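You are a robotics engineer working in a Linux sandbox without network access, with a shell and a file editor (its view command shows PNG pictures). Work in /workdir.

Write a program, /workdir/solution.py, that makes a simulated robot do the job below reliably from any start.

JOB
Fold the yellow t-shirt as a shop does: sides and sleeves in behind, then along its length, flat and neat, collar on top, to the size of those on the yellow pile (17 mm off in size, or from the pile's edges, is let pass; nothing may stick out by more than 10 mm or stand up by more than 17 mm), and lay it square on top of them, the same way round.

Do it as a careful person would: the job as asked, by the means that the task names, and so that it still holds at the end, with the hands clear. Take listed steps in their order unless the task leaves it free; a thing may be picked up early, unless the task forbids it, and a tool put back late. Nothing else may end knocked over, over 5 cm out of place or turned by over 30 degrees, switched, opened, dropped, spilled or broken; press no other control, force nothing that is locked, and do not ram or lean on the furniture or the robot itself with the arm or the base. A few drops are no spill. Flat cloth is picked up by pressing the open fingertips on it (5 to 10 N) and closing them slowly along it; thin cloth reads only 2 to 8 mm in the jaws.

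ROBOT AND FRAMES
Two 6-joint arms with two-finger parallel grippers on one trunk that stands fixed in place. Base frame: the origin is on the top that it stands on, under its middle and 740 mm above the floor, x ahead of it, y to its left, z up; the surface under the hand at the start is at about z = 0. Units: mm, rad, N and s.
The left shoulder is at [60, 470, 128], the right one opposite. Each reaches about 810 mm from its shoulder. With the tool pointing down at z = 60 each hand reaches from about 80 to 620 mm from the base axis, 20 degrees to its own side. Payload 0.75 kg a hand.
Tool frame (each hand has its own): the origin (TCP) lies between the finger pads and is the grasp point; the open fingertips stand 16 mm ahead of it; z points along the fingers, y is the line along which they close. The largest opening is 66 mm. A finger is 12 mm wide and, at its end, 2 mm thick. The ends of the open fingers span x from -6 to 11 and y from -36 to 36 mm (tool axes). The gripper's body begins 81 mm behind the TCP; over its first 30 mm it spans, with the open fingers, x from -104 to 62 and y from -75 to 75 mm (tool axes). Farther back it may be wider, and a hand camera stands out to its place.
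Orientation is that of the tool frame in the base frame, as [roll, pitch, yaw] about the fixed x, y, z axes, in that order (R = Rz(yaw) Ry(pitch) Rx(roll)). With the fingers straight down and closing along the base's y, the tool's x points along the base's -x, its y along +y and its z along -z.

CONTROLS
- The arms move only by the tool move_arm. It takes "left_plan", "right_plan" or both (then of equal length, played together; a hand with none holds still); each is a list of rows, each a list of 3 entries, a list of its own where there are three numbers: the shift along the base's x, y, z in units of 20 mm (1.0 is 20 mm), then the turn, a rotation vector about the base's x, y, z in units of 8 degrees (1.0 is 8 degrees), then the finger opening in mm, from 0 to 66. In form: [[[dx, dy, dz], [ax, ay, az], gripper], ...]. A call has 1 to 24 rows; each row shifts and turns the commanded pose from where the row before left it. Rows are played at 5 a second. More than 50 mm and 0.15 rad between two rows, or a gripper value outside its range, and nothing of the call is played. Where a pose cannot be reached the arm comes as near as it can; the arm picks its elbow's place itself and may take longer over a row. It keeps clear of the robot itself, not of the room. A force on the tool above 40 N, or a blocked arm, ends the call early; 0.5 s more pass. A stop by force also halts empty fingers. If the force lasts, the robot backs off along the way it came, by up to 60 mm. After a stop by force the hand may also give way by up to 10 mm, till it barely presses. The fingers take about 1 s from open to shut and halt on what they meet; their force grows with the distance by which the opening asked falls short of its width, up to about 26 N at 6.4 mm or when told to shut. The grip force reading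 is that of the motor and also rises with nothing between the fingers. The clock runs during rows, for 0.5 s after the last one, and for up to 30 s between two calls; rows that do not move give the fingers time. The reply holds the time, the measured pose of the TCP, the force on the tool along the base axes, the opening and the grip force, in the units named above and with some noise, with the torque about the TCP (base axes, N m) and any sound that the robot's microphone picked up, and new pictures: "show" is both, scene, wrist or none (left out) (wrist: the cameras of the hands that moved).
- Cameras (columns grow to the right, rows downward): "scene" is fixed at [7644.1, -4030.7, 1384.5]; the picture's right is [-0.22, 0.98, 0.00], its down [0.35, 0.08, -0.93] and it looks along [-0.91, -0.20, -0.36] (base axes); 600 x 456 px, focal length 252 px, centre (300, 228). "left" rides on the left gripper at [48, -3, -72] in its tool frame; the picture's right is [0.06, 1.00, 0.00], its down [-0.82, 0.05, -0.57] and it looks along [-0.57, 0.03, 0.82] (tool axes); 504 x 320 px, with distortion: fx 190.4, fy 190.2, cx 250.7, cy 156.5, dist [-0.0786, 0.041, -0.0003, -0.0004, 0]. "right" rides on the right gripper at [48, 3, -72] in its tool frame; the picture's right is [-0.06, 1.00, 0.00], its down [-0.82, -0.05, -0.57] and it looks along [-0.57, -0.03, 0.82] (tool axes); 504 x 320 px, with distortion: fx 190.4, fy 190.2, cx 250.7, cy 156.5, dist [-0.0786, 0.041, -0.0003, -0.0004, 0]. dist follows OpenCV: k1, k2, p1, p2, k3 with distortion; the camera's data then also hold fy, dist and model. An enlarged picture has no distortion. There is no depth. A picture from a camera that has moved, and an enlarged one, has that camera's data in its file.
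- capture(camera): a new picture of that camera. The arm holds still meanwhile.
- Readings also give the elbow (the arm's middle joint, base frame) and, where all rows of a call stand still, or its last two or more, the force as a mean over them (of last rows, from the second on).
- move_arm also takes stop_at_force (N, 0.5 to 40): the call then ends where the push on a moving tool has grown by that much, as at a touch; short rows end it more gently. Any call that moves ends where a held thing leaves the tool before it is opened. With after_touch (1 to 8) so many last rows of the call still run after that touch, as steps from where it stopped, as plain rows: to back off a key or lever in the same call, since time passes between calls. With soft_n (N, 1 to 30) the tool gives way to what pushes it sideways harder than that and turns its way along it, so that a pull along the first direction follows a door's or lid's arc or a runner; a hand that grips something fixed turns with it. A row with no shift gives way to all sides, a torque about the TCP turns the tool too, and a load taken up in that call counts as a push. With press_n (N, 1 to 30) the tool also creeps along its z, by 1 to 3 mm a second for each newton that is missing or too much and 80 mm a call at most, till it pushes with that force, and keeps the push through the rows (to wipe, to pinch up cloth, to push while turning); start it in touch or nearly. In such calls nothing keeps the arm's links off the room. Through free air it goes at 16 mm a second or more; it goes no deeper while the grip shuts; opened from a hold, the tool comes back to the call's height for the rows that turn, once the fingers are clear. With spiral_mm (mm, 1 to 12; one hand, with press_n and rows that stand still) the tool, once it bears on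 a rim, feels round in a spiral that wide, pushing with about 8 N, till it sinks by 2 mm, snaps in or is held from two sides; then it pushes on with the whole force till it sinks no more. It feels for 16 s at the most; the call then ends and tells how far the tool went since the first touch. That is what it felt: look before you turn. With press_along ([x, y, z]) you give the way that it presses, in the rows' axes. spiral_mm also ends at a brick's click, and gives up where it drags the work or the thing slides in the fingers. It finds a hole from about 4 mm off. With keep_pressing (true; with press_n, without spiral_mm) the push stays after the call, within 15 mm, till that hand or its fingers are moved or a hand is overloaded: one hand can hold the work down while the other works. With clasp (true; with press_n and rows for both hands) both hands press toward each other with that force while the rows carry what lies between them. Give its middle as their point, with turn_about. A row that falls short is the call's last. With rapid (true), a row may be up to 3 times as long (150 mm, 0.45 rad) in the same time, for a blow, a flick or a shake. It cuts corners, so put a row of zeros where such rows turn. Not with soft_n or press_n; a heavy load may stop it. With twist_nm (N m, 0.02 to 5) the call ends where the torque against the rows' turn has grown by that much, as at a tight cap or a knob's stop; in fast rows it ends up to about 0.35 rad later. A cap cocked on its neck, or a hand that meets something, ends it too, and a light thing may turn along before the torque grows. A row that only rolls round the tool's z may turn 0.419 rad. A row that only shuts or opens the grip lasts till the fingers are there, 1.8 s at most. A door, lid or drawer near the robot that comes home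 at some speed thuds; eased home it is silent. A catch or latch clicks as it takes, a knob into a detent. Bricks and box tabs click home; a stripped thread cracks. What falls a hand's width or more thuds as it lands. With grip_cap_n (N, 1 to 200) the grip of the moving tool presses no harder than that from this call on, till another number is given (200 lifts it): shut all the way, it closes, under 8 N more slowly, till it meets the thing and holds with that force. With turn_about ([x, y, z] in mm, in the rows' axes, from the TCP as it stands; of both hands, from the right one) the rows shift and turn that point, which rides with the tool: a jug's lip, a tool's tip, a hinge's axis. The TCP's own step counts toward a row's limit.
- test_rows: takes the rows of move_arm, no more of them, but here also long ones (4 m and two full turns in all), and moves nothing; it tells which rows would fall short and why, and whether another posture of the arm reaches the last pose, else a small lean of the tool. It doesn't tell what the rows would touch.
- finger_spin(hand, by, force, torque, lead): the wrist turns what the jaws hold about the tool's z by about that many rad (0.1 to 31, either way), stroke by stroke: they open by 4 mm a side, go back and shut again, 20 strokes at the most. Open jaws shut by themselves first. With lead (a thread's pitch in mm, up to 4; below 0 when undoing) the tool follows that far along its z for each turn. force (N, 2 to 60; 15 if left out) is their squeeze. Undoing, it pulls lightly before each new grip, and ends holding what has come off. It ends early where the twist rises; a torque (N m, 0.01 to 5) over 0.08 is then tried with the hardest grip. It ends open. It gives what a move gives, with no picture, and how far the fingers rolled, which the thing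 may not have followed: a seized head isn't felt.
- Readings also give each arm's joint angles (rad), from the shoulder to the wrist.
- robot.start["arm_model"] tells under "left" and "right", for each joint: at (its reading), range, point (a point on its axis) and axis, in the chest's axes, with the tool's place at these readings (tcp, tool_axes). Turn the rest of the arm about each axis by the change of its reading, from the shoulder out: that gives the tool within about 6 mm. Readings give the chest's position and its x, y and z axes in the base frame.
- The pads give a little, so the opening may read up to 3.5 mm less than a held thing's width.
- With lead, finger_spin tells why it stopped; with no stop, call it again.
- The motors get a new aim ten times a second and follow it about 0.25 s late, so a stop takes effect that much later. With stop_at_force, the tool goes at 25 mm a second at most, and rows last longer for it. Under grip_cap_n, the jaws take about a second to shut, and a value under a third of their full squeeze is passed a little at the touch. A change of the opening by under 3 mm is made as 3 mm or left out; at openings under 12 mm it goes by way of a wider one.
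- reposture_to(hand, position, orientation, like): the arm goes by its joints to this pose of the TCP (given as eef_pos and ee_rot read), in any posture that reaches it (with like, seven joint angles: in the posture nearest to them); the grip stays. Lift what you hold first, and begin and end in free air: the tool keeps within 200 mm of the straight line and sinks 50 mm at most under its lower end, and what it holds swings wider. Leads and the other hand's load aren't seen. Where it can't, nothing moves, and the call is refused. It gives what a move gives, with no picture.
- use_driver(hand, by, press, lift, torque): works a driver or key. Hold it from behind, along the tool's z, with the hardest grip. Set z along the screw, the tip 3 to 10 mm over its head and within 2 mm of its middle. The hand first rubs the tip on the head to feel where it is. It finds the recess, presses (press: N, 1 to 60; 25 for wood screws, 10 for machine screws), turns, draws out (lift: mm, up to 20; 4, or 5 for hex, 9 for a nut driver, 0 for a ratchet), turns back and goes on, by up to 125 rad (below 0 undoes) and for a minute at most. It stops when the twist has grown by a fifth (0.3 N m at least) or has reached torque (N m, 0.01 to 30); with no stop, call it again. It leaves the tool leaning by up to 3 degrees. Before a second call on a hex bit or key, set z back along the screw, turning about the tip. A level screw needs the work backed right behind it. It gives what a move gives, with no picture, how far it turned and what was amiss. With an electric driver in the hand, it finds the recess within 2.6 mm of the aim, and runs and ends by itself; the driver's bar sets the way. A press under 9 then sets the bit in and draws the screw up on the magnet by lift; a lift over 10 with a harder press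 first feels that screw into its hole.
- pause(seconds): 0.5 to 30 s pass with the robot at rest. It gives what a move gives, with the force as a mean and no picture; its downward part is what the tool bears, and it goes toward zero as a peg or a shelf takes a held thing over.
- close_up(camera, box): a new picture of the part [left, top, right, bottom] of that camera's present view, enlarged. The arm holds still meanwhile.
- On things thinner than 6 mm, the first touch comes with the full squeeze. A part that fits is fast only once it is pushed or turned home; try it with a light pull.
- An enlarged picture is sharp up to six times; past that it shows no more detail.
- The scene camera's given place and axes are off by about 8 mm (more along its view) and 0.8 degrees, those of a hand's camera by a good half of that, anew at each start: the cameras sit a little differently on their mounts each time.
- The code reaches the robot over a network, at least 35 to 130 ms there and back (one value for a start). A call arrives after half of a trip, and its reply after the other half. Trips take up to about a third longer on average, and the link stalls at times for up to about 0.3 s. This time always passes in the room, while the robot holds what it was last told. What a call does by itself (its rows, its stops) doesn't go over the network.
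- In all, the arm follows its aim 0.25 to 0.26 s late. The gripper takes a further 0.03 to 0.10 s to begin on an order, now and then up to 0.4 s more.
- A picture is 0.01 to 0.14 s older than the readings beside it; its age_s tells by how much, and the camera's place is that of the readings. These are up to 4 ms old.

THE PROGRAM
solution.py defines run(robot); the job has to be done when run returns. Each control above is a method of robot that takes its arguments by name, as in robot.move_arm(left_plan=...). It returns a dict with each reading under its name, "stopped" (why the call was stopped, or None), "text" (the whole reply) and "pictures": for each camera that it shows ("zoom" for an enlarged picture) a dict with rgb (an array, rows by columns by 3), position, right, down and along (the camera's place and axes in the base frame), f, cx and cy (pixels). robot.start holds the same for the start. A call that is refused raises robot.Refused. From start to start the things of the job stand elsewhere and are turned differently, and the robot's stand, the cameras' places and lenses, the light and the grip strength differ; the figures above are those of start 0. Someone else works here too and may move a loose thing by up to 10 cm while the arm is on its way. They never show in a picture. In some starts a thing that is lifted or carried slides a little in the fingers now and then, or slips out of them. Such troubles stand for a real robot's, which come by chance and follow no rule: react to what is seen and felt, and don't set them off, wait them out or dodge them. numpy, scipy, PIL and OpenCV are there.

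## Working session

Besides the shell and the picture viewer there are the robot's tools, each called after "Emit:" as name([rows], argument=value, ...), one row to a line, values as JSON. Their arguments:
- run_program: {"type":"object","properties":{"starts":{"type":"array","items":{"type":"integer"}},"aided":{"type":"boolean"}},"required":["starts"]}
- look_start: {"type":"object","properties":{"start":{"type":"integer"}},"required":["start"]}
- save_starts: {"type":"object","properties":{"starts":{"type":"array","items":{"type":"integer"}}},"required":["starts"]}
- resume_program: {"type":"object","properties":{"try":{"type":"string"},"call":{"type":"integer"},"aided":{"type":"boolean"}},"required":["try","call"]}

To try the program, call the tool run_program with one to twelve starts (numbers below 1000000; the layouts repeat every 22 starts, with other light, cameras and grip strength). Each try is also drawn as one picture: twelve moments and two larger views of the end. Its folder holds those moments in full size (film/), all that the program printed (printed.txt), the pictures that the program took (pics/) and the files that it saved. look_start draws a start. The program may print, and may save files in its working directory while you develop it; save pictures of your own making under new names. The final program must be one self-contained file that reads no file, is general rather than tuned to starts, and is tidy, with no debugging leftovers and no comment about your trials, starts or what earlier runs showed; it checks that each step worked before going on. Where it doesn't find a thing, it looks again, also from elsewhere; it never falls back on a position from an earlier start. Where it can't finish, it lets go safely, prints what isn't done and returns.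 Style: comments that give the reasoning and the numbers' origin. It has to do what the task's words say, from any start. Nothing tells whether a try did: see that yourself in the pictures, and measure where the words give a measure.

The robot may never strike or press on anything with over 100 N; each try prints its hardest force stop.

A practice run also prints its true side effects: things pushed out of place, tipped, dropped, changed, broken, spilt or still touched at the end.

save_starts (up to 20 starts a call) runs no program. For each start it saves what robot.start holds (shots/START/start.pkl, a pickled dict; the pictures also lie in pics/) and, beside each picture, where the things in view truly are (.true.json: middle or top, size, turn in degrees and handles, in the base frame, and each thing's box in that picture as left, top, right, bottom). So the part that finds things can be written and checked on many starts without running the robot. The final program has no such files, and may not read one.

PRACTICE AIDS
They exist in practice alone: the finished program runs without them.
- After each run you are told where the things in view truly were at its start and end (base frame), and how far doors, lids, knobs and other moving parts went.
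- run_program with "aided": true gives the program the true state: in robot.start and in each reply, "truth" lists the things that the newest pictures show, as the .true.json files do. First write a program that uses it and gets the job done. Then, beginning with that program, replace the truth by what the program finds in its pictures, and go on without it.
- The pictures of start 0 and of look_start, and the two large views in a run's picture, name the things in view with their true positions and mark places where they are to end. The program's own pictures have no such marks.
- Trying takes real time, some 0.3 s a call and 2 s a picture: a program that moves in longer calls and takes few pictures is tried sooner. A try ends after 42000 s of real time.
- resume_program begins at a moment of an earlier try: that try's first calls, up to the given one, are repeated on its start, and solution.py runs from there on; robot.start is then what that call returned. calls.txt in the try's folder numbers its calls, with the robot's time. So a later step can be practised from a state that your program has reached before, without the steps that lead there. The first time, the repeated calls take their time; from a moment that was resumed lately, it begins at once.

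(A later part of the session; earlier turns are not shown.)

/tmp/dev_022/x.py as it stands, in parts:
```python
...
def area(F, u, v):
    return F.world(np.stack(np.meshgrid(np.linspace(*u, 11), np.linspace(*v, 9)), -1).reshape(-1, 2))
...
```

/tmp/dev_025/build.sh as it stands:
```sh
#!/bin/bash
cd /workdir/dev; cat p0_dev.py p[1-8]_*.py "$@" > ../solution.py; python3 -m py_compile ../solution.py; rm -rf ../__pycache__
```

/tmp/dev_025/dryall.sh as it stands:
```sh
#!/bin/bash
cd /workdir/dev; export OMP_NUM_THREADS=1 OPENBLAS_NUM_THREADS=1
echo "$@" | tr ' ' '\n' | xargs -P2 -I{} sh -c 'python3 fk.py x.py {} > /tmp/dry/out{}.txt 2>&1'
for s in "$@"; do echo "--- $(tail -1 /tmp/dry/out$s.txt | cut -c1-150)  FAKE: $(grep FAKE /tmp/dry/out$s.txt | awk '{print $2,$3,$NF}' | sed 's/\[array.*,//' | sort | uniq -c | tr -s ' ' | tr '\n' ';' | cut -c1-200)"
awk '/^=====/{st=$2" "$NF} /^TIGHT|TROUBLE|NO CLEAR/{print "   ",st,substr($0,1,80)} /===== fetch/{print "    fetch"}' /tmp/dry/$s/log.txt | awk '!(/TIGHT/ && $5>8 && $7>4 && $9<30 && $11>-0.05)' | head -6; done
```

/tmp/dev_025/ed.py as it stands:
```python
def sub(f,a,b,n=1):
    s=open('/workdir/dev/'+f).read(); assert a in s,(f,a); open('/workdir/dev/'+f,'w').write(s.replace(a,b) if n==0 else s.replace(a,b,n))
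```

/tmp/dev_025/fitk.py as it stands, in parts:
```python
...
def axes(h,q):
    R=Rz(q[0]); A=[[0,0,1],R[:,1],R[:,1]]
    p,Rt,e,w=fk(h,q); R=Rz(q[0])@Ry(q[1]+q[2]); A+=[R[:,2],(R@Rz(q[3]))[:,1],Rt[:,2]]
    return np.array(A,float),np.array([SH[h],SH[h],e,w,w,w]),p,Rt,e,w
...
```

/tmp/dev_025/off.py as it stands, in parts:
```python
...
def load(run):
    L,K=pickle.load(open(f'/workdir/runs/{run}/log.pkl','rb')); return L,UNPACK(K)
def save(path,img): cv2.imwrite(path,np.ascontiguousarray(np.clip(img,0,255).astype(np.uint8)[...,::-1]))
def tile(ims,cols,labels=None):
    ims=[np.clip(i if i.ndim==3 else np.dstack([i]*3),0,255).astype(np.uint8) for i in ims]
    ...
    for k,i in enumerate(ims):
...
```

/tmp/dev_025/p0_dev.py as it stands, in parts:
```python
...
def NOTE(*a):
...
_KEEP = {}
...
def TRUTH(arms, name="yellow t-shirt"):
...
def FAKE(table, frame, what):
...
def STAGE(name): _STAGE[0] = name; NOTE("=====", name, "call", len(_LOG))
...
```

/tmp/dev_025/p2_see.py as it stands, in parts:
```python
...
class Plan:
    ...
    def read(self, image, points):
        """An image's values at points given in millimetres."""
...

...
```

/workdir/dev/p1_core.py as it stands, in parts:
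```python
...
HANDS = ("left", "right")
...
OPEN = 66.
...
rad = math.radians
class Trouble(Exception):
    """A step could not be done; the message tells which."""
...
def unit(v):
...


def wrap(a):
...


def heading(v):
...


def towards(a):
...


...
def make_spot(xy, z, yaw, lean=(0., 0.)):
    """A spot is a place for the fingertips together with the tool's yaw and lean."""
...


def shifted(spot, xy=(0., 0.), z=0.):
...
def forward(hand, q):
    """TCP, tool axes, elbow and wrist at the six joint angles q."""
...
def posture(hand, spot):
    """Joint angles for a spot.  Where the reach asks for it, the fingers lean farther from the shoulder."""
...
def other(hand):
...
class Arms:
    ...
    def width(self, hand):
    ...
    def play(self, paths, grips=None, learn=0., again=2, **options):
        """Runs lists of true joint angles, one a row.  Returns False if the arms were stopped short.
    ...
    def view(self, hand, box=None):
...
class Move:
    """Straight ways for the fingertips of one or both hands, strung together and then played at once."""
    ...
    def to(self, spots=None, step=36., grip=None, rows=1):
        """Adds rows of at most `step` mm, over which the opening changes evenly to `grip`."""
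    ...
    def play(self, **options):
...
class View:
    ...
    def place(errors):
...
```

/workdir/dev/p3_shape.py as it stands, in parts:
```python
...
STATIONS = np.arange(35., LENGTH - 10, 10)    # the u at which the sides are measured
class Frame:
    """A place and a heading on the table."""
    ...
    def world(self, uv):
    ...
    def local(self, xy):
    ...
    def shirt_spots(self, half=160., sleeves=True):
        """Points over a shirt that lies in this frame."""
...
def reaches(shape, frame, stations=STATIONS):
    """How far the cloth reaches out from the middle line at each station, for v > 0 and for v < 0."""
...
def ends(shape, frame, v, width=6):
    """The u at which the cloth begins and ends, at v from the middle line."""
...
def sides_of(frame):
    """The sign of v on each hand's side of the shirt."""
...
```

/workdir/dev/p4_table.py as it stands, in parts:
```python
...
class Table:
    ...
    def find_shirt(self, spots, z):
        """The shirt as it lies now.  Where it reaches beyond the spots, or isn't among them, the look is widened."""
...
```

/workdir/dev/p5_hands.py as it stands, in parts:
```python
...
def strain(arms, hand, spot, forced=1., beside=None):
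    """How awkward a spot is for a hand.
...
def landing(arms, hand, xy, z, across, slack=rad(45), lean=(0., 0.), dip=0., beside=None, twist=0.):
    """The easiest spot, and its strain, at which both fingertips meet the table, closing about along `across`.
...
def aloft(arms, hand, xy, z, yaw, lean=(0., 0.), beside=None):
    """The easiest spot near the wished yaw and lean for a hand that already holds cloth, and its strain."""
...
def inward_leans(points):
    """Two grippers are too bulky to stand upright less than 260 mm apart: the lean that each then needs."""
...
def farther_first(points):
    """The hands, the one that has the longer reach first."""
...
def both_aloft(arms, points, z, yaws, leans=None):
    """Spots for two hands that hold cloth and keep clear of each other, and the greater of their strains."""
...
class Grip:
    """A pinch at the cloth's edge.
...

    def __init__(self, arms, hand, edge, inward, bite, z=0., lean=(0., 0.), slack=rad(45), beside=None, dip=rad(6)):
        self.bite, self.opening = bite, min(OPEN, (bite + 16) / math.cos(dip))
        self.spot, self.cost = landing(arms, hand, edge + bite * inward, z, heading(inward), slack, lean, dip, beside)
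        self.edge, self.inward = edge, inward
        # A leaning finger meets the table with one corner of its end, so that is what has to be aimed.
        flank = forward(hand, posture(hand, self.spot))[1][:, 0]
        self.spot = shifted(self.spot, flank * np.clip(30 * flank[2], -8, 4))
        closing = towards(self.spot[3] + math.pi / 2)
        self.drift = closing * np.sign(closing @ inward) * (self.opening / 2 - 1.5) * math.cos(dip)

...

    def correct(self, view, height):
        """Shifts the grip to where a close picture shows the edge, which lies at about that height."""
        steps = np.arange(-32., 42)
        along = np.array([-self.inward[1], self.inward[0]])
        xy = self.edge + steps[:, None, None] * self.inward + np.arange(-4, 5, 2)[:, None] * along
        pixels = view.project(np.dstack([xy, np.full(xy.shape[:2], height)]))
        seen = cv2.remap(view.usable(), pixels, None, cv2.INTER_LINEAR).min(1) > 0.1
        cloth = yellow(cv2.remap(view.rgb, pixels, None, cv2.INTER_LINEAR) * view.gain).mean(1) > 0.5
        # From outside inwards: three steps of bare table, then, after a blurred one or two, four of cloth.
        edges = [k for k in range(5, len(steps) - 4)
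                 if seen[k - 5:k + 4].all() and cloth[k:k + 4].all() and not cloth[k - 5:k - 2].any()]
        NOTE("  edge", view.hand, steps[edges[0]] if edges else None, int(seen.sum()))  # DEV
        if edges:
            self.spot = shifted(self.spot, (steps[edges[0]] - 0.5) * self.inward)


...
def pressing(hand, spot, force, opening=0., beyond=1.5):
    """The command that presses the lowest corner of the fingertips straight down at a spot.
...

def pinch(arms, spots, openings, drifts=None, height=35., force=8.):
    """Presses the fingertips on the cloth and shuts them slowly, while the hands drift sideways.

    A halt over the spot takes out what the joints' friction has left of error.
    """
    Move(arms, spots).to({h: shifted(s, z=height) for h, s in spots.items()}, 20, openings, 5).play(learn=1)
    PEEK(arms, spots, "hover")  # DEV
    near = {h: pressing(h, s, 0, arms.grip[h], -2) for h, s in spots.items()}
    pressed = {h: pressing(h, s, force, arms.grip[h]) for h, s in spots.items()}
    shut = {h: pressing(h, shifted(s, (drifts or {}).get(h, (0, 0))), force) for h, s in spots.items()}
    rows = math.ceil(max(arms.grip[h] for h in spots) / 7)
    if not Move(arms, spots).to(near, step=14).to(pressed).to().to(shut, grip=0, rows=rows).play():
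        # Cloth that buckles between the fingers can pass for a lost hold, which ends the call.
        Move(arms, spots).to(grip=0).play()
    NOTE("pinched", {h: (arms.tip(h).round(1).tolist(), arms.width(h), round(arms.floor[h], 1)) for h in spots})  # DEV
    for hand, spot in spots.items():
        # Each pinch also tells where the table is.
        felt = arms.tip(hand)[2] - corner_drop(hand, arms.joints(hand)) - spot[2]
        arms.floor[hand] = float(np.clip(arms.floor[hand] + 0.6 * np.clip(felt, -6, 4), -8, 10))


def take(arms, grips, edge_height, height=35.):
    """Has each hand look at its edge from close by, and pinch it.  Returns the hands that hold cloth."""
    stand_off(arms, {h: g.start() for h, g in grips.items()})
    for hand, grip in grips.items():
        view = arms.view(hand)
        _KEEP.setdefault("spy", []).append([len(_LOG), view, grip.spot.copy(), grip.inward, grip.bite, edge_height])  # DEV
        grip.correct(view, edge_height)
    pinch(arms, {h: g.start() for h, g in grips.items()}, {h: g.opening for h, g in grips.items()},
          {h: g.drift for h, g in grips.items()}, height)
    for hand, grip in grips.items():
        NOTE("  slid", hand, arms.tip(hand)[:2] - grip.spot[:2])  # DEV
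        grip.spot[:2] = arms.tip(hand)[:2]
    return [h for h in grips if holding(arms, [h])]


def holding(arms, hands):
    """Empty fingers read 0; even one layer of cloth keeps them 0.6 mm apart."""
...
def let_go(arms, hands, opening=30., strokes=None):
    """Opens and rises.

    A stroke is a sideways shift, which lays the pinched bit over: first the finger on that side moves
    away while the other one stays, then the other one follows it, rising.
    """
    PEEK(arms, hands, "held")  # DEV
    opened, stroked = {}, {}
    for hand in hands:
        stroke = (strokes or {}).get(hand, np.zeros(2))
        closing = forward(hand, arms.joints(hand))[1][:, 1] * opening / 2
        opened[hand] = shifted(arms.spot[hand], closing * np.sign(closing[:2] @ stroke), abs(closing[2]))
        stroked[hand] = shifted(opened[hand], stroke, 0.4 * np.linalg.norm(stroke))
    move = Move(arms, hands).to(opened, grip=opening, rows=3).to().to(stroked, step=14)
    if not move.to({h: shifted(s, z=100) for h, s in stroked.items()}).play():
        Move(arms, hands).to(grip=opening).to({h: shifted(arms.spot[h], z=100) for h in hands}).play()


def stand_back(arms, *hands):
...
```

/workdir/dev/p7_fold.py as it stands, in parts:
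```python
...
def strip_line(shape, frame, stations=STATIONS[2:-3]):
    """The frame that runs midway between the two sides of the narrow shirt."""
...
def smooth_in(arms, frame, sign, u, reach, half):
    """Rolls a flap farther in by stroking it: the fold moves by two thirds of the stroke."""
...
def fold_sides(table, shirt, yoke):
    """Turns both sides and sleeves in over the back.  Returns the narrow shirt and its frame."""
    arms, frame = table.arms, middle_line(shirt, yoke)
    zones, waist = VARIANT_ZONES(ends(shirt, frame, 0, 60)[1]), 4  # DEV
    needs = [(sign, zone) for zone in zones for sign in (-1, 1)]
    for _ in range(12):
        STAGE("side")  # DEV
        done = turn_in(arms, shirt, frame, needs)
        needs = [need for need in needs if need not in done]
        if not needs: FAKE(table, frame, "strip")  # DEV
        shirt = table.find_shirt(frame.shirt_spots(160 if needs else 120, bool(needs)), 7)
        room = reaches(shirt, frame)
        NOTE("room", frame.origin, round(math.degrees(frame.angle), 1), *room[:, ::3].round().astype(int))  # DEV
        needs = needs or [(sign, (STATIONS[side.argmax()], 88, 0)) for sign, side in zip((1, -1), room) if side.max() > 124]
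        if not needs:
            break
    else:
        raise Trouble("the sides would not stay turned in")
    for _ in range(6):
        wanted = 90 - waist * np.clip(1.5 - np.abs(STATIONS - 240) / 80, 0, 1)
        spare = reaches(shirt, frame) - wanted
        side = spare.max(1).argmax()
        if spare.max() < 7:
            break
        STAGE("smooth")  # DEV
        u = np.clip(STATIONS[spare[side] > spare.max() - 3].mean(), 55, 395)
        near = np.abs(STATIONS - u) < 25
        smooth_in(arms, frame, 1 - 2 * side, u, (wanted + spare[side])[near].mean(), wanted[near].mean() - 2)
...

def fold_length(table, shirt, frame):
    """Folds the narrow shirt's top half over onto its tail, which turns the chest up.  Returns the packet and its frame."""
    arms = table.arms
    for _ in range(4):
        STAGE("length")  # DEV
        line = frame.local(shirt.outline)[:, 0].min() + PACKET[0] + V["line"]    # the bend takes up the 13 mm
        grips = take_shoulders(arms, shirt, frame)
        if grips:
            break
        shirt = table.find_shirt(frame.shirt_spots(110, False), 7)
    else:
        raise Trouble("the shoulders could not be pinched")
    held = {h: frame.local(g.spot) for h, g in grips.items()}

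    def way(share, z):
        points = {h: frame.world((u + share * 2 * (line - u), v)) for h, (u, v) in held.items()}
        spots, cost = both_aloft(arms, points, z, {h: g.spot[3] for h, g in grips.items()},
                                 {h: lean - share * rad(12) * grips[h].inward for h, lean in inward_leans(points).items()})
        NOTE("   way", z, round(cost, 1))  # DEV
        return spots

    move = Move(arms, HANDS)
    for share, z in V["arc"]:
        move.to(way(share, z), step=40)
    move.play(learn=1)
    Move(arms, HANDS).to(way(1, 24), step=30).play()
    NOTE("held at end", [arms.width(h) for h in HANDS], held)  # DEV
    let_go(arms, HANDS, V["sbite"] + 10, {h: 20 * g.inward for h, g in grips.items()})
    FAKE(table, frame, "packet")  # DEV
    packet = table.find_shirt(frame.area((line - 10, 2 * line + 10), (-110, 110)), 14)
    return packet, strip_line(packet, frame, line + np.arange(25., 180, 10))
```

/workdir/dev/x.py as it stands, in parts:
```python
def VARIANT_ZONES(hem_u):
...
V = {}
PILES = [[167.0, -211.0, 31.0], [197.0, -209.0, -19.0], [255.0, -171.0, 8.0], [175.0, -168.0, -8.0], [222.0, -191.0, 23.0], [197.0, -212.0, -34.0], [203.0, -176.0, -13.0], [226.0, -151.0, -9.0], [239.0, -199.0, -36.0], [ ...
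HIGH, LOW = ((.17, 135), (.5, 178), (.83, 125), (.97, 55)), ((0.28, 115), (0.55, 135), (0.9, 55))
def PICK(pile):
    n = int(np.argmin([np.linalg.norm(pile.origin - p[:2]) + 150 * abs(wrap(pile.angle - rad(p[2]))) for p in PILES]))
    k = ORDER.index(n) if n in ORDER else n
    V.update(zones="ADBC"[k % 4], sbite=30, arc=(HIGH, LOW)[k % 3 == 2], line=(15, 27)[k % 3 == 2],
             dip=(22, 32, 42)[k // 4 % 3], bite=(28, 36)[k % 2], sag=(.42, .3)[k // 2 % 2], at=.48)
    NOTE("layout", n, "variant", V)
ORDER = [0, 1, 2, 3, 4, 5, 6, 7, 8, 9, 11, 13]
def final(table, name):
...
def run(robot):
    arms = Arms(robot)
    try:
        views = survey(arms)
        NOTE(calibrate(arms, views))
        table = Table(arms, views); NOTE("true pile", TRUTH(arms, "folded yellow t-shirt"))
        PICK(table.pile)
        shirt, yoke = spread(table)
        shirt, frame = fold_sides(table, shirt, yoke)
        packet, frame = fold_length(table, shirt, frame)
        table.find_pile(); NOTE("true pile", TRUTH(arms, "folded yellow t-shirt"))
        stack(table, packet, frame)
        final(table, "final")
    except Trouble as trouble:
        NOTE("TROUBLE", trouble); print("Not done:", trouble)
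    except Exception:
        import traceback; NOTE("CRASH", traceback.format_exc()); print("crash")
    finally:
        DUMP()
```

View /tmp/a.png

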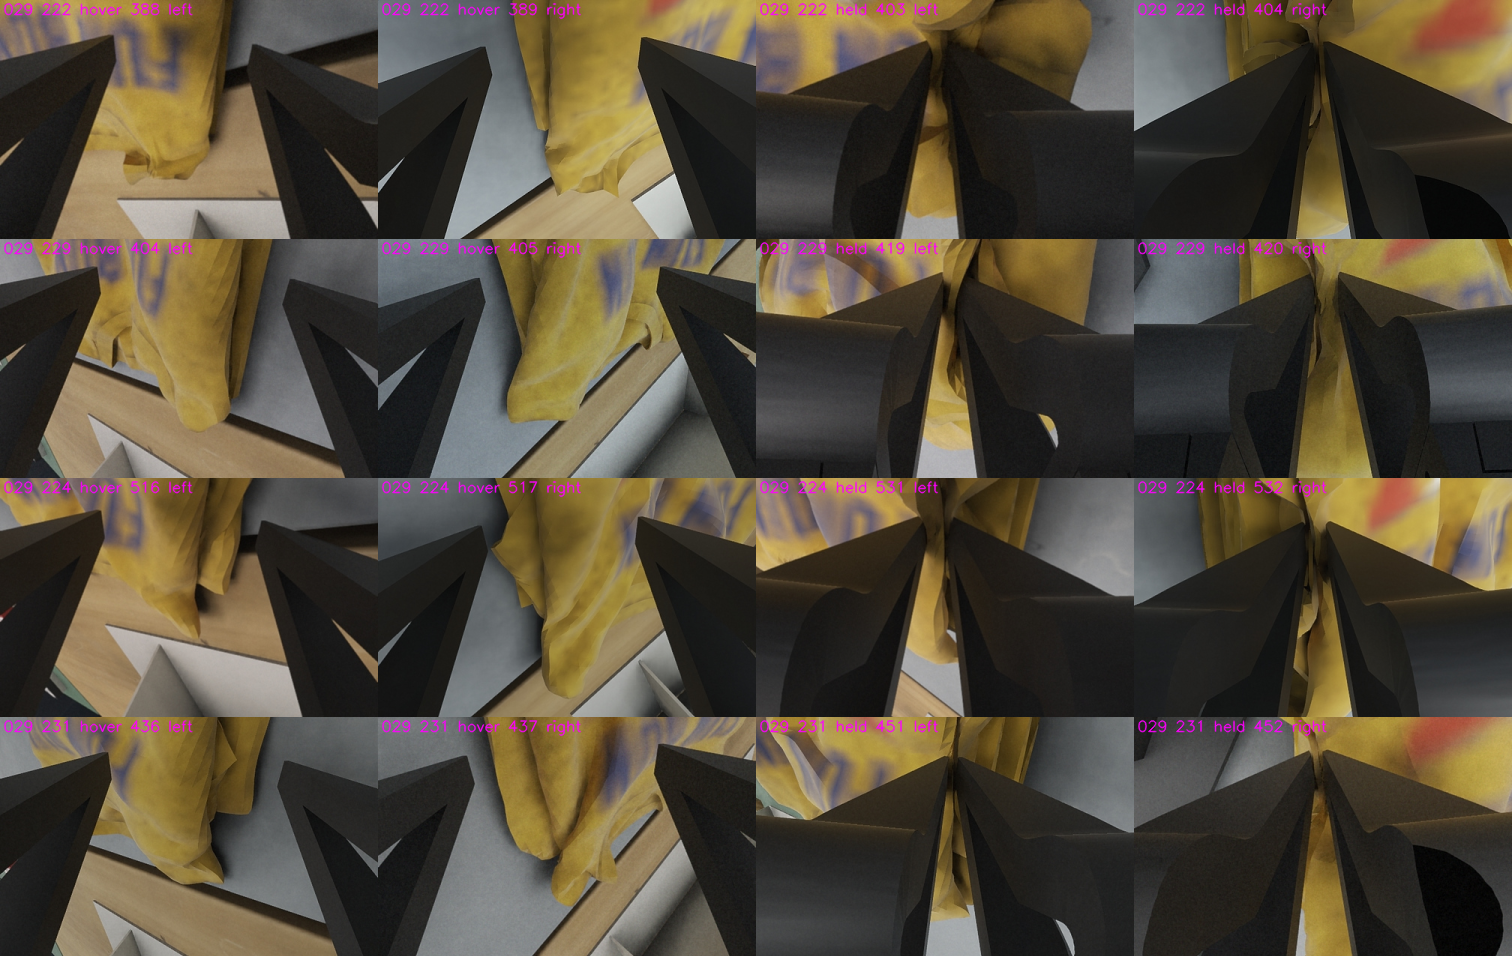

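```bash
cd /workdir/runs; for d in 025_* 029_*; do [ -f $d/log.txt ] || continue; grep -q "===== stack" $d/log.txt || continue; echo "$d $(sed -n '/===== stack/,$p' $d/log.txt | grep "  edge" | awk '{printf "%s ",$3}') $(sed -n '/===== stack/,$p' $d/log.txt | grep -m1 "^pinched" | sed -E 's/\[[-0-9.]+, [-0-9.]+, /z/g; s/[]{}(),]//g') | $(sed -n '/===== stack/,$p' $d/log.txt | grep "  slid" | tr -s ' ' | cut -d' ' -f4- | tr '\n' ' ') $(sed -n '/===== stack/,$p' $d/log.txt | grep "^hang" | grep -o '\[[0-9.]*, [0-9.]*\]$' | head -2| tr '\n' ' ')"; done; cd ../dev; python3 - <<'EOF'
from off import *
ims=[];lab=[]
for s in (222,229,224,231):
    L,K=load(f'029_start{s}')
    for k in (1,0,3,2):
        v=K['hang'][k]; ims.append(cv2.resize(v.rgb[40:280,60:440],None,fx=1,fy=1)); lab.append(f'{s} {k//2} {v.hand}')
save('/tmp/a.png',tile(ims,4,lab))
EOF
```

```text
025_start0 -3.0 2.0  pinched 'left': z3.3 6.3 'right': z5.8 5.8 | [1.52 2.97] [ 2.09 -3.97]  [3.2, 0.0] 
025_start1 1.0 -3.0  pinched 'left': z2.8 4.6 'right': z5.8 3.8 | [2.42 2.65] [ 0.47 -1.95]  [4.3, 3.2] 
025_start12 -6.0 -2.0  pinched 'left': z6.1 2.1 'right': z7.2 0.0 | [5.82 5.12] [ 0.86 -2.94]  [1.8, 0.0] 
025_start16 -3.0 -2.0  pinched 'left': z6.2 5.5 'right': z12.3 6.7 | [5.43 6.94] [0.87 0.5 ]  [2.1, 3.0] 
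025_start21 0.0 0.0  pinched 'left': z-0.1 4.9 'right': z1.7 4.0 | [2.95 3.71] [-0.58 -3.84]  [2.3, 2.5] 
025_start3 -1.0 1.0  pinched 'left': z3.7 0.0 'right': z8.0 5.2 | [4.61 6.45] [ 1.55 -2.16]  [0.0, 2.6] 
025_start5 -1.0 5.0  pinched 'left': z3.9 3.2 'right': z4.1 3.5 | [4.69 3.48] [ 1.21 -1.96]  [3.1, 3.4] 
025_start7 1.0 -2.0  pinched 'left': z4.8 4.3 'right': z8.7 3.1 | [3.28 4.76] [ 1.92 -2.43]  [4.3, 3.1] 
025_start9 0.0 0.0  pinched 'left': z1.5 5.0 'right': z2.3 5.2 | [3.33 3.96] [ 0.05 -2.71]  [2.6, 3.4] 
029_start220 2.0 -4.0  pinched 'left': z3.4 7.2 1.7 'right': z4.1 6.3 -0.9 | [3.28 0.63] [ 2.01 -3.76]  [6.4, 2.9] [6.4, 2.9] 
029_start222 -1.0 -2.0  pinched 'left': z3.8 6.5 0.7 'right': z-0.1 7.0 2.1 | [3.19 2.25] [ 0.38 -2.25]  [3.5, 3.1] [3.5, 3.0] 
029_start224 0.0 1.0  pinched 'left': z5.9 7.6 2.7 'right': z4.6 6.4 2.3 | [3.63 2.85] [-0.21 -0.82]  [6.7, 6.2] [6.7, 6.0] 
029_start225 3.0 -11.0  pinched 'left': z3.1 7.2 3.8 'right': z5.4 6.8 3.0 | [2.29 4.66] [ 1.19 -0.58]  [6.8, 4.9] [6.8, 4.9] 
029_start226 0.0 -4.0  pinched 'left': z-1.6 2.0 2.3 'right': z-0.9 1.7 0.1 | [-0.39 5.17] [ 0. -2.04]  [2.0, 1.2] [2.0, 1.2] 
029_start227 -4.0 -2.0  pinched 'left': z-0.6 2.1 2.5 'right': z0.0 2.3 4.3 | [ 4.44 14.97] [-0.15 -4.02]  [2.1, 2.3] [2.1, 2.3] 
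029_start229 -6.0 -7.0  pinched 'left': z3.9 7.3 0.7 'right': z1.2 8.4 1.6 | [4.62 2.94] [ 0.27 -0.29]  [3.6, 7.6] [3.6, 7.6] 
029_start231 -2.0 -3.0  pinched 'left': z4.0 7.1 3.5 'right': z2.2 3.1 2.1 | [4.97 3.83] [ 1.38 -0.2 ]  [3.1, 2.7] [3.1, 2.7] 
029_start233 -5.0 -5.0  pinched 'left': z2.5 6.4 1.9 'right': z7.1 8.4 0.6 | [4.21 3.45] [ 4.2 -2.42]  [3.4, 7.6] [3.4, 7.6] 
```

View /tmp/a.png

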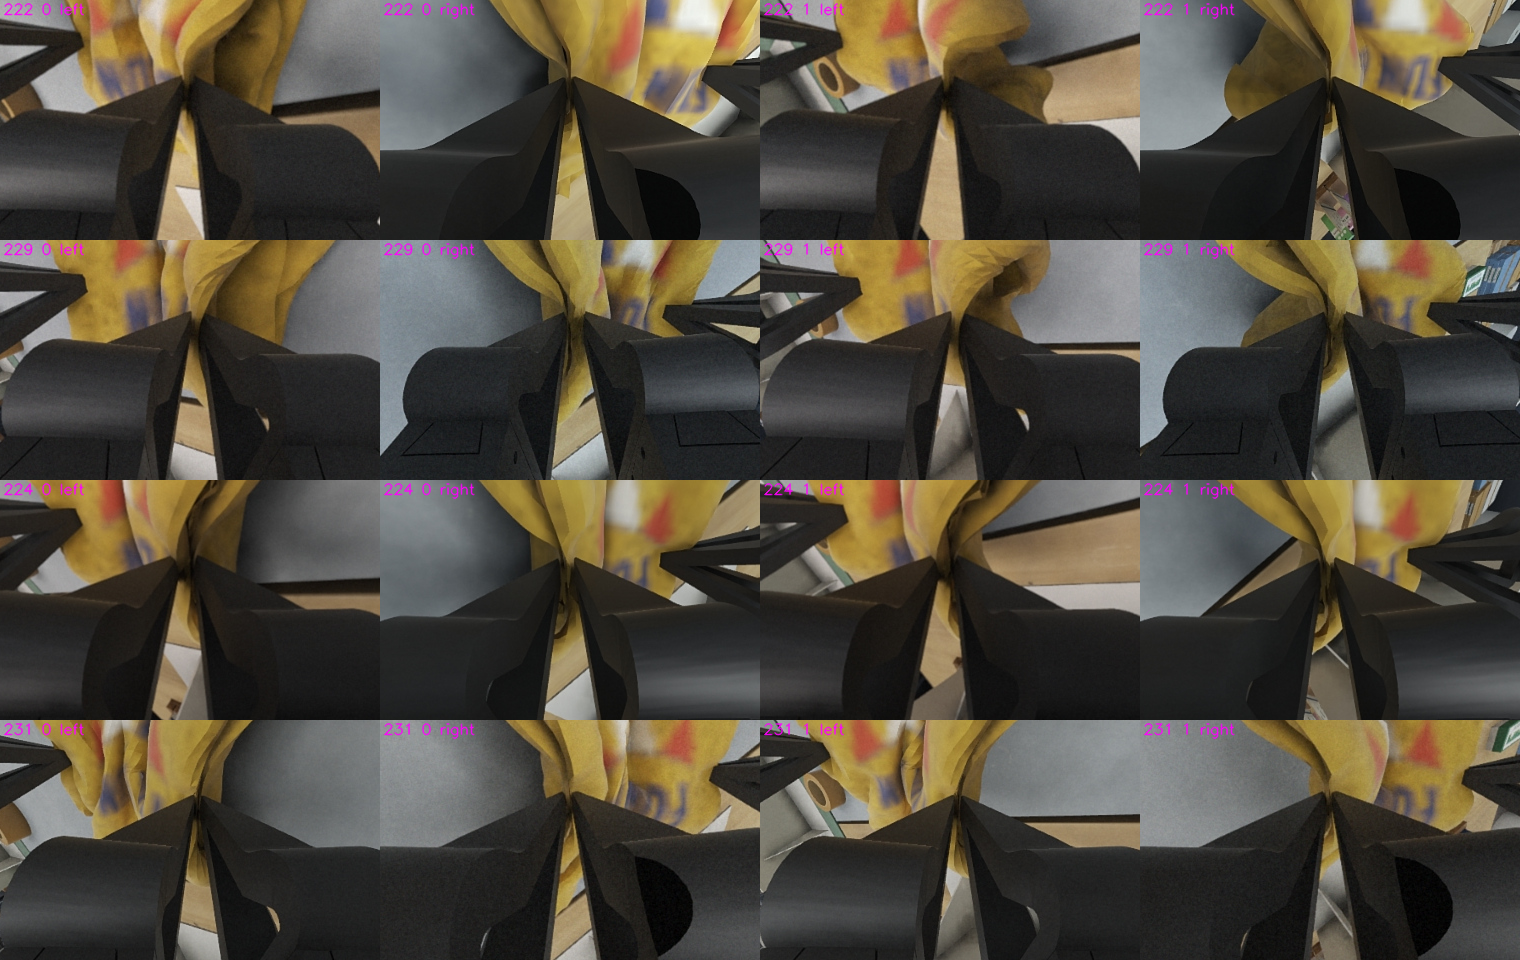

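```bash
cd /workdir/dev; cp -r /workdir/dev /tmp/dev_029; cat > /tmp/e2.py <<'EOF'
import sys; sys.path.insert(0,'/workdir/dev')
from ed import sub
f='p5_hands.py'
s=open(f).read()
a=s.index('    def __init__(self, arms, hand, edge, inward, bite'); b=s.index('    def correct(self')
s=s[:a]+'''    def __init__(self, arms, hand, edge, inward, bite, thick=3.5, scoop=rad(6), slack=rad(45), beside=None):
        self.edge, self.inward, self.bite, self.thick, self.scoop = edge, inward, bite, thick, scoop
        self.opening = min(OPEN, bite + 16)
        self.dip = min(math.asin(thick / self.opening), scoop)
        self.spot, self.cost = landing(arms, hand, edge + bite * inward, 0, heading(inward), slack, (0, 0), self.dip, beside)
        # A leaning finger meets the table with one corner of its end, so that is what has to be aimed.
        flank = forward(hand, posture(hand, self.spot))[1][:, 0]
        self.spot = shifted(self.spot, flank * np.clip(30 * flank[2], -8, 4))
        closing = towards(self.spot[3] + math.pi / 2)
        self.way = closing * np.sign(closing @ inward)

    def stage(self, opening):
        """The spot for an opening.  As the fingers close, the tool tilts so that the outer one stays on the table."""
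        dip = min(math.asin(self.thick / max(opening, self.thick)), self.scoop)
        return make_spot(self.spot[:2] - self.way * max(opening / 2 - 1.5, 0) * math.cos(dip), 0, self.spot[3],
                         self.spot[4:] + (dip - self.dip) * self.way)

    def start(self):
        return self.stage(self.opening)

'''+s[b:]
open(f,'w').write(s)
sub(f,'''def pinch(arms, spots, openings, drifts=None, height=35., force=8.):
    """Presses the fingertips on the cloth and shuts them slowly, while the hands drift sideways.
''','''def pinch(arms, spots, opening, stages=None, height=35., force=8.):
    """Presses the fingertips on the cloth and shuts them slowly; `stages` give each hand's spot for an opening.
''')
sub(f,'''20, openings, 5).play(learn=1)''','''20, opening, 5).play(learn=1)''')
sub(f,'''    shut = {h: pressing(h, shifted(s, (drifts or {}).get(h, (0, 0))), force) for h, s in spots.items()}
    rows = math.ceil(max(arms.grip[h] for h in spots) / 7)
    if not Move(arms, spots).to(near, step=14).to(pressed).to().to(shut, grip=0, rows=rows).play():
''','''    move = Move(arms, spots).to(near, step=14).to(pressed).to()
    for before, gap in ((opening, 20), (20, 0)):
        move.to({h: pressing(h, stages[h](gap) if stages else s, force, gap) for h, s in spots.items()},
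                grip=gap, rows=math.ceil((before - gap) / 7.5))
    if not move.play():
''')
sub(f,'''{h: g.opening for h, g in grips.items()},
          {h: g.drift for h, g in grips.items()}, height)''','''max(g.opening for g in grips.values()),
          {h: g.stage for h, g in grips.items()}, height)''')

f='p7_fold.py'
sub(f,'''    zones, waist = VARIANT_ZONES(ends(shirt, frame, 0, 60)[1]), 4  # DEV
''','''    zones = [(150, 85, -10), (432, 84, ends(shirt, frame, 0, 60)[1] - 12)]
''')
s=open(f).read()
a=s.index('    for _ in range(6):\n        wanted'); b=s.index('def fold_length')
s=s[:a]+'''    for _ in range(4):
        frame = strip_line(shirt, frame)
        room = reaches(shirt, frame)
        side = room.max(1).argmax()
        NOTE("room", *room[:, ::3].round().astype(int))  # DEV
        if room.max() < 96:
            break
        STAGE("smooth")  # DEV
        near = np.abs(STATIONS - STATIONS[room[side].argmax()]) < 65
        u = np.clip(STATIONS[near & (room[side] > room.max() - 3)].mean(), 62, 392)
        smooth_in(arms, frame, 1 - 2 * side, u, room[side][np.abs(STATIONS - u) < 25].mean(), 85)
        shirt = table.find_shirt(frame.shirt_spots(110, False), 7)
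    return shirt, strip_line(shirt, frame)


def take_both(arms, edges, inwards, height, **style):
    """Has the hands pinch two edges near each other and lift them a little.  Returns their grips, or None if one has missed.

    Only upright fingers pinch surely, and the grippers are too bulky to stand upright side by side,
    so the first one leans out of the way before the second one comes.
    """
    grips, beside = {}, None
    for hand in farther_first(edges)[::-1]:
        grip = grips[hand] = Grip(arms, hand, edges[hand], inwards[hand], beside=beside, **style)
        NOTE("grip", hand, grip.spot, grip.cost)  # DEV
        if beside is None:
            stand_back(arms, other(hand))
        if not take(arms, {hand: grip}, height, 23 + 2 * height):
            break
        if beside is None:
            spot = aloft(arms, hand, grip.spot, 14, grip.spot[3], rad(38) * unit(edges[other(hand)] - edges[hand]))[0]
            Move(arms, [hand]).to({hand: spot}).play()
            beside = posture(hand, spot)
    else:
        points, yaws = {h: g.spot[:2] for h, g in grips.items()}, {h: g.spot[3] for h, g in grips.items()}
        Move(arms, HANDS).to(both_aloft(arms, points, 35, yaws)[0]).play()
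        NOTE("lifted", [arms.width(h) for h in HANDS])  # DEV
        if holding(arms, HANDS):
            return grips
        Move(arms, HANDS).to(both_aloft(arms, points, 12, yaws)[0]).play()
    let_go(arms, grips, style["bite"] + 8, {h: -16 * g.inward for h, g in grips.items()})
    return None


def take_shoulders(arms, shape, frame):
    room = reaches(shape, frame, np.array([45.]))[:, 0]
    places = {h: sign * np.clip(room[int(sign < 0)] - 14, 62, 76) for h, sign in sides_of(frame).items()}
    edges = {h: frame.world((ends(shape, frame, v)[0], v)) for h, v in places.items()}
    return take_both(arms, edges, dict.fromkeys(HANDS, frame.axes[0]), 6, bite=30, thick=4.8, scoop=rad(V["sscoop"]))


'''+s[b:]
open(f,'w').write(s)
sub(f,'''V["line"]    # the bend takes up the 13 mm''','''22    # what the bend takes up and the tail gives way''')
sub(f,'''V["arc"]''','''((0.28, 115), (0.55, 135), (0.9, 55))''')
sub(f,'''V["sbite"] + 10''','''40''')
sub(f,'''(u + share * 2 * (line - u), v))''','''(u + share * 2 * (line - u), v * 1.03))''')
EOF
python3 /tmp/e2.py
cat > p8_stack.py <<'EOF'


# ---------------------------------------------------------------------------
# Laying the folded shirt on the pile.
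# ---------------------------------------------------------------------------
class Carry:
    def __init__(self, arms, packet, frame):
        self.arms = arms
        fold, collar = np.percentile(frame.local(packet.points)[:, 0], [0.1, 99.9])
        here = self.place = Frame(frame.world(((fold + collar) / 2, 0)), frame.angle)
        self.half = (collar - fold) / 2
        NOTE("packet", frame.origin, round(frame.angle, 2), round(collar - fold), reaches(packet, frame, np.arange(fold + 10, collar - 20, 20)).sum(0).round())  # DEV
        signs = sides_of(frame)
        if V["kind"] == "S":
            u = self.half - 72
            room = reaches(packet, here, np.array([u]))[:, 0]
            edges = {h: here.world((u, sign * room[int(sign < 0)])) for h, sign in signs.items()}
            inwards = {h: -sign * here.axes[1] for h, sign in signs.items()}
        else:
            edges = {h: here.world((ends(packet, here, 66 * sign)[0], 66 * sign)) for h, sign in signs.items()}
            inwards = dict.fromkeys(HANDS, here.axes[0])
        self.grips = take_both(arms, edges, inwards, 14, bite=V["bite"], thick=V["thick"], scoop=rad(V["scoop"]), slack=rad(20))

    def spots(self, place, ahead, z, pitch):
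        """The hands' spots for the packet's lying at a place, shifted ahead and raised, and their strain."""
        turn = wrap(place.angle - self.place.angle)
        points = {h: place.world(self.place.local(g.spot) * (1, 1.04) + (ahead, 0)) for h, g in self.grips.items()}
        leans = {h: lean + rad(pitch) * place.axes[0] for h, lean in inward_leans(points).items()}
        return both_aloft(self.arms, points, z, {h: g.spot[3] + turn for h, g in self.grips.items()}, leans)

    def go(self, steps, size, **options):
        move = Move(self.arms, HANDS)
        for step in steps:
            spots, cost = self.spots(*step)
            NOTE("   way", np.array(step[1:]), round(cost, 1), {h: (s[3:], forward(h, posture(h, s))[1][:, 2]) for h, s in spots.items()})  # DEV
            move.to(spots, size)
        done = move.play(**options) and holding(self.arms, HANDS)
        _KEEP.setdefault("hang", []).extend([self.arms.view("left"), self.arms.view("right")]); t = TRUTH(self.arms); NOTE("hang", t and (t["own_corners"], t["neck"], t["centre"]), [self.arms.width(h) for h in HANDS])  # DEV
        return done


def stack(table, packet, frame, goal, top):
    """Carries the packet over and sets it down on the pile."""
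    arms = table.arms
    for _ in range(3):
        STAGE("stack")  # DEV
        carry = Carry(arms, packet, frame)
        here = carry.place
        if carry.grips:
            break
        packet = table.find_shirt(here.area((-125, 125), (-110, 110)), 14)
        frame = strip_line(packet, here, np.arange(-85., 70, 10))
    else:
        raise Trouble("the folded shirt could not be picked up")
    between = Frame((here.origin + goal.origin) / 2, here.angle + wrap(goal.angle - here.angle) / 2)
    held = np.mean([here.local(g.spot)[0] for g in carry.grips.values()])
    hang = abs(held) + carry.half + 8
    if V["kind"] == "S":
        high = top + hang + 25
        carry.go([(here, -0.3 * hang, 0.78 * hang, 14), (here, -0.85 * hang, high, 18)]
                 + [(between, -0.55 * hang, high, 18), (goal, -0.3 * hang, high, 18), (goal, -0.65 * hang, high, 18)] * bool(top)
                 + [(goal, -hang, high, 18)], 40, learn=0.7)
        carry.go([(goal, 8 - hang, top + hang - 10, 18), (goal, -0.6 * hang, top + 0.66 * hang, 12), (goal, -20, top + 50, 0)], 30, learn=1)
        carry.go([(goal, 6, top + 36, -5), (goal, 3, top + 14, -5)], 20)
        let_go(arms, HANDS, V["bite"] + 10, {h: 18 * sign * goal.axes[1] for h, sign in sides_of(goal).items()})
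    else:
        high = hang + 18
        carry.go([(here, 0.3 * hang, 0.68 * hang, 15), (here, 0.85 * hang, high, 5),
                  (between, hang + 20, high, 0), (goal, hang + 45, high, 0)], 36, learn=0.7)
        carry.go([(goal, 0.65 * hang, high - 15, 15), (goal, 0.3 * hang, top + V["low"], 25), (goal, 20, top + 45, 25)], 26, learn=1)
        carry.go([(goal, 0, top + 24, 25), (goal, 0, top + 16, 25)], 16)
        let_go(arms, HANDS, V["bite"] + 10, dict.fromkeys(HANDS, -20 * goal.axes[0]))
    stand_back(arms, *HANDS)
EOF
python3 - <<'EOF'
s=open('/workdir/dev/x.py').read()
s=s[s.index('V = {}'):]
a=s.index('    V.update('); b=s.index('    NOTE("layout"')
s=s[:a]+'''    V.update(sscoop=(6, 25)[k // 2 % 2], low=(60, 100)[k // 6 % 2], **[dict(kind="F", bite=30, thick=5, scoop=8), dict(kind="S", bite=36, thick=5.5, scoop=30), dict(kind="F", bite=34, thick=7, scoop=30),
        dict(kind="S", bite=44, thick=5.5, scoop=30), dict(kind="F", bite=36, thick=22, scoop=28), dict(kind="S", bite=40, thick=4, scoop=14)][k % 6])
'''+s[b:]
s=s.replace('ORDER = [0, 1, 2, 3, 4, 5, 6, 7, 8, 9, 11, 13]','ORDER = [0, 1, 2, 3, 18, 5, 6, 7, 8, 9, 10, 13]')
s=s.replace('''        stack(table, packet, frame)
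''','''        if V["kind"] == "S":
            goal = Frame(frame.world((230, 0)), frame.angle)
            stack(table, packet, frame, goal, 0); FAKE(table, Frame(goal.world((-364, 0)), goal.angle), "packet")
            packet = table.find_shirt(goal.area((-125, 125), (-110, 110)), 14)
            frame = strip_line(packet, goal, np.arange(-85., 70, 10))
            if packet.area > 52000: return
        stack(table, packet, frame, table.pile, table.pile.top)
''')
s='\n'.join(l for l in s.split('\n') if not l.startswith('HIGH, LOW'))
open('/workdir/dev/x.py','w').write(s)
EOF
./build.sh x.py; time ./dryall.sh 0 1 2 3 18 5 6 7 8 9 10 13
```

```text
--- 0 sim time 210 cpu 21  FAKE: 
    stack 238 TIGHT arms 42 pole 7 intrusion 49 joints 0.16
--- 1 sim time 253 cpu 22  FAKE: 
--- 2 sim time 217 cpu 23  FAKE: 
    hang 72 TIGHT arms 150 pole 11 intrusion 59 joints 0.20
--- 3 sim time 240 cpu 24  FAKE: 
--- 18 sim time 216 cpu 21  FAKE:  2 pole left 270;
    stack 245 TIGHT arms 80 pole -6 intrusion 0 joints 0.18
--- 5 sim time 256 cpu 24  FAKE: 
--- 6 sim time 216 cpu 24  FAKE: 
    stack 278 TIGHT arms 28 pole -4 intrusion 0 joints 0.37
--- 7 sim time 253 cpu 24  FAKE: 
    stack 257 TIGHT arms 107 pole 204 intrusion 33 joints 0.04
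--- 8 sim time 222 cpu 24  FAKE:  1 unreachable left 269;
--- 9 sim time 245 cpu 23  FAKE: 
--- 10 sim time 216 cpu 23  FAKE: 
--- 13 sim time 248 cpu 22  FAKE: 
real	2m23.150s
user	4m20.459s
sys	0m16.040s
```

```bash
cd /workdir/dev; for s in 0 18 8; do sed -n '/===== stack/,$p' /tmp/dry/$s/log.txt | grep "way\|TIGHT\|^grip" | sed 's/array//g' | tr -s ' ' | cut -c1-200; done
```

```text
grip left [416.39 203.7 0. -1.77 0.14 0.15] 0.6166438601104642
grip right [378.3 81.08 0. 1.26 0.21 0.3 ] 0.5266930157517407
 way [ 62.23 141.06 15. ] 0.0 {'right': (([1.26, 0.4 , 0.37]), ([ 0.38, 0.35, -0.86])), 'left': (([-1.77, 0.1 , -0.53]), ([ 0.1 , -0.5 , -0.86]))}
 way [176.32 225.44 5. ] 0.0 {'right': (([1.26, 0.23, 0.42]), ([ 0.44, 0.62, -0.65])), 'left': (([-1.77, -0.06, -0.47]), ([ 0.2 , -0.59, -0.78]))}
 way [227.44 225.44 0. ] 0.0 {'left': (([-1.34, 0.05, -0.47]), ([ 0.05, -0.45, -0.89])), 'right': (([ 1.69, -0.05, 0.47]), ([-0.05, 0.45, -0.89]))}
 way [252.44 225.44 0. ] 0.0 {'left': (([-0.91, 0.24, -0.4 ]), ([ 0.23, -0.39, -0.89])), 'right': (([ 2.12, -0.24, 0.4 ]), ([-0.23, 0.39, -0.89]))}
 way [134.84 210.44 15. ] 0.0 {'left': (([-0.91, 0.47, -0.27]), ([ 0.45, -0.3 , -0.84])), 'right': (([ 2.12, -0.02, 0.54]), ([-0.02, 0.51, -0.86]))}
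 way [ 62.23 122.1 25. ] 0.1 {'left': (([-0.91, 0.55, -0.3 ]), ([ 0.51, -0.31, -0.8 ])), 'right': (([2.12, 0.13, 0.63]), ([ 0.12, 0.59, -0.8 ]))}
 way [ 20. 107.1 25. ] 0.4 {'left': (([-0.91, 0.34, -0.02]), ([ 0.33, -0.46, -0.82])), 'right': (([2.12, 0.13, 0.63]), ([ 0.12, 0.59, -0.8 ]))}
 way [ 0. 86.1 25. ] 1.0 {'left': (([-0.91, 0.16, 0.09]), ([ 0.15, -0.51, -0.85])), 'right': (([ 2.12, -0.14, 0.47]), ([-0.14, 0.45, -0.88]))}
 way [ 0. 78.1 25. ] 1.0 {'left': (([-0.91, 0.16, -0.44]), ([ 0.16, -0.42, -0.89])), 'right': (([ 2.12, -0.14, 0.47]), ([-0.14, 0.45, -0.88]))}
TIGHT arms 42 pole 7 intrusion 49 joints 0.16
grip left [440.19 169.08 0. -1.79 0.43 -0.1 ] 0.4224947164525433
grip right [397.73 49.35 0. 1.23 0.47 0.02] 0.16047718456194254
 way [ 62.32 141.25 15. ] 0.0 {'right': (([1.23, 0.38, 0.34]), ([ 0.37, 0.32, -0.87])), 'left': (([-1.79, 0.11, -0.51]), ([ 0.11, -0.49, -0.87]))}
 way [176.56 225.72 5. ] 0.0 {'right': (([1.23, 0.22, 0.39]), ([ 0.42, 0.56, -0.71])), 'left': (([-1.79, -0.05, -0.45]), ([ 0.3 , -0.63, -0.71]))}
 way [227.72 225.72 0. ] 0.0 {'left': (([-1.37, 0.05, -0.44]), ([ 0.23, -0.59, -0.77])), 'right': (([ 1.66, -0.05, 0.44]), ([ 0.02, 0.48, -0.88]))}
 way [252.72 225.72 0. ] 0.0 {'left': (([-0.95, 0.23, -0.38]), ([ 0.27, -0.47, -0.84])), 'right': (([ 2.08, -0.23, 0.38]), ([-0.22, 0.37, -0.9 ]))}
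 way [135.02 210.72 15. ] 0.0 {'left': (([-0.95, 0.45, -0.25]), ([ 0.48, -0.43, -0.77])), 'right': (([2.08, 0. , 0.51]), ([ 0. , 0.49, -0.87]))}
 way [ 62.32 122.1 25. ] 0.0 {'left': (([-0.95, 0.61, -0.17]), ([ 0.59, -0.38, -0.71])), 'right': (([2.08, 0.16, 0.59]), ([ 0.15, 0.56, -0.82]))}
 way [ 20. 107.1 25. ] 0.0 {'left': (([-0.95, 0.61, -0.17]), ([ 0.58, -0.45, -0.67])), 'right': (([2.08, 0.16, 0.59]), ([ 0.15, 0.56, -0.82]))}
 way [ 0. 86.1 25. ] 0.0 {'left': (([-0.95, 0.61, -0.17]), ([ 0.58, -0.48, -0.66])), 'right': (([2.08, 0.16, 0.59]), ([ 0.15, 0.56, -0.82]))}
 way [ 0. 78.1 25. ] 0.1 {'left': (([-0.95, 0.61, -0.31]), ([ 0.56, -0.46, -0.68])), 'right': (([2.08, 0.16, 0.59]), ([ 0.15, 0.56, -0.82]))}
TIGHT arms 80 pole -6 intrusion 0 joints 0.18
grip left [447.21 195.24 0. -1.82 0.14 -0.03] 0.6215886236860806
grip right [404.33 78.36 0. 1.21 0.26 0.28] 0.5241709575055787
 way [ 61.71 139.87 15. ] 0.0 {'right': (([1.21, 0.41, 0.35]), ([ 0.39, 0.33, -0.86])), 'left': (([-1.82, 0.07, -0.54]), ([ 0.07, -0.51, -0.86]))}
 way [174.84 223.7 5. ] 0.0 {'right': (([1.21, 0.25, 0.41]), ([ 0.47, 0.6 , -0.65])), 'left': (([-1.82, -0.09, -0.47]), ([ 0.29, -0.65, -0.7 ]))}
 way [225.7 223.7 0. ] 0.0 {'left': (([-1.95, -0.23, -0.42]), ([ 0.25, -0.84, -0.49])), 'right': (([1.08, 0.23, 0.42]), ([ 0.22, 0.4 , -0.89]))}
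 way [250.7 223.7 0. ] 1.0 {'left': (([-2.34, -0.28, -0.38]), ([ 0.22, -0.95, 0.23])), 'right': (([0.94, 0.28, 0.38]), ([ 0.27, 0.37, -0.89]))}
 way [133.7 208.7 15. ] 0.0 {'left': (([-2.08, -0.07, -0.54]), ([ 0.06, -0.77, -0.63])), 'right': (([0.94, 0.49, 0.23]), ([ 0.47, 0.22, -0.86]))}
 way [ 61.71 162.1 25. ] 0.0 {'left': (([-2.08, 0.07, -0.64]), ([ 0.07, -0.6 , -0.8 ])), 'right': (([0.94, 0.63, 0.13]), ([ 0.59, 0.12, -0.8 ]))}
 way [ 20. 107.1 25. ] 0.0 {'left': (([-2.08, 0.07, -0.64]), ([ 0.07, -0.6 , -0.8 ])), 'right': (([0.94, 0.63, 0.13]), ([ 0.59, 0.12, -0.8 ]))}
 way [ 0. 86.1 25. ] 0.0 {'left': (([-2.08, 0.07, -0.64]), ([ 0.07, -0.6 , -0.8 ])), 'right': (([0.94, 0.63, 0.13]), ([ 0.59, 0.12, -0.8 ]))}
 way [ 0. 78.1 25. ] 0.0 {'left': (([-2.08, 0.07, -0.64]), ([ 0.07, -0.6 , -0.8 ])), 'right': (([0.94, 0.63, 0.13]), ([ 0.59, 0.12, -0.8 ]))}
```

```bash
cd /workdir/dev; python3 - <<'EOF'
from ed import sub
sub('p5_hands.py','''    if not move.to({h: shifted(s, z=100) for h, s in stroked.items()}).play():''','''    if not move.to({h: aloft(arms, h, s, s[2] + 100, s[3], s[4:])[0] for h, s in stroked.items()}).play():''')
sub('p8_stack.py','(here, 0.85 * hang, high, 5)','(here, 0.6 * hang, high, 5)')
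sub('p8_stack.py','(between, hang + 20, high, 0), (goal, hang + 45, high, 0)','(between, hang, high, 0), (goal, hang + 35, high, 0)')
sub('p8_stack.py','(goal, 20, top + 45, 25)]','(goal, 20, top + 45, 20)]')
sub('p8_stack.py','[(goal, 0, top + 24, 25), (goal, 0, top + 16, 25)]','[(goal, 0, top + 24, 15), (goal, 0, top + 16, 15)]')
EOF
./build.sh x.py; ./dryall.sh 0 18 6 8
```

```text
--- 0 sim time 209 cpu 23  FAKE: 
    stack 238 TIGHT arms 51 pole 2 intrusion 48 joints 0.21
--- 18 sim time 216 cpu 23  FAKE: 
--- 6 sim time 216 cpu 25  FAKE: 
--- 8 sim time 221 cpu 24  FAKE: 
```

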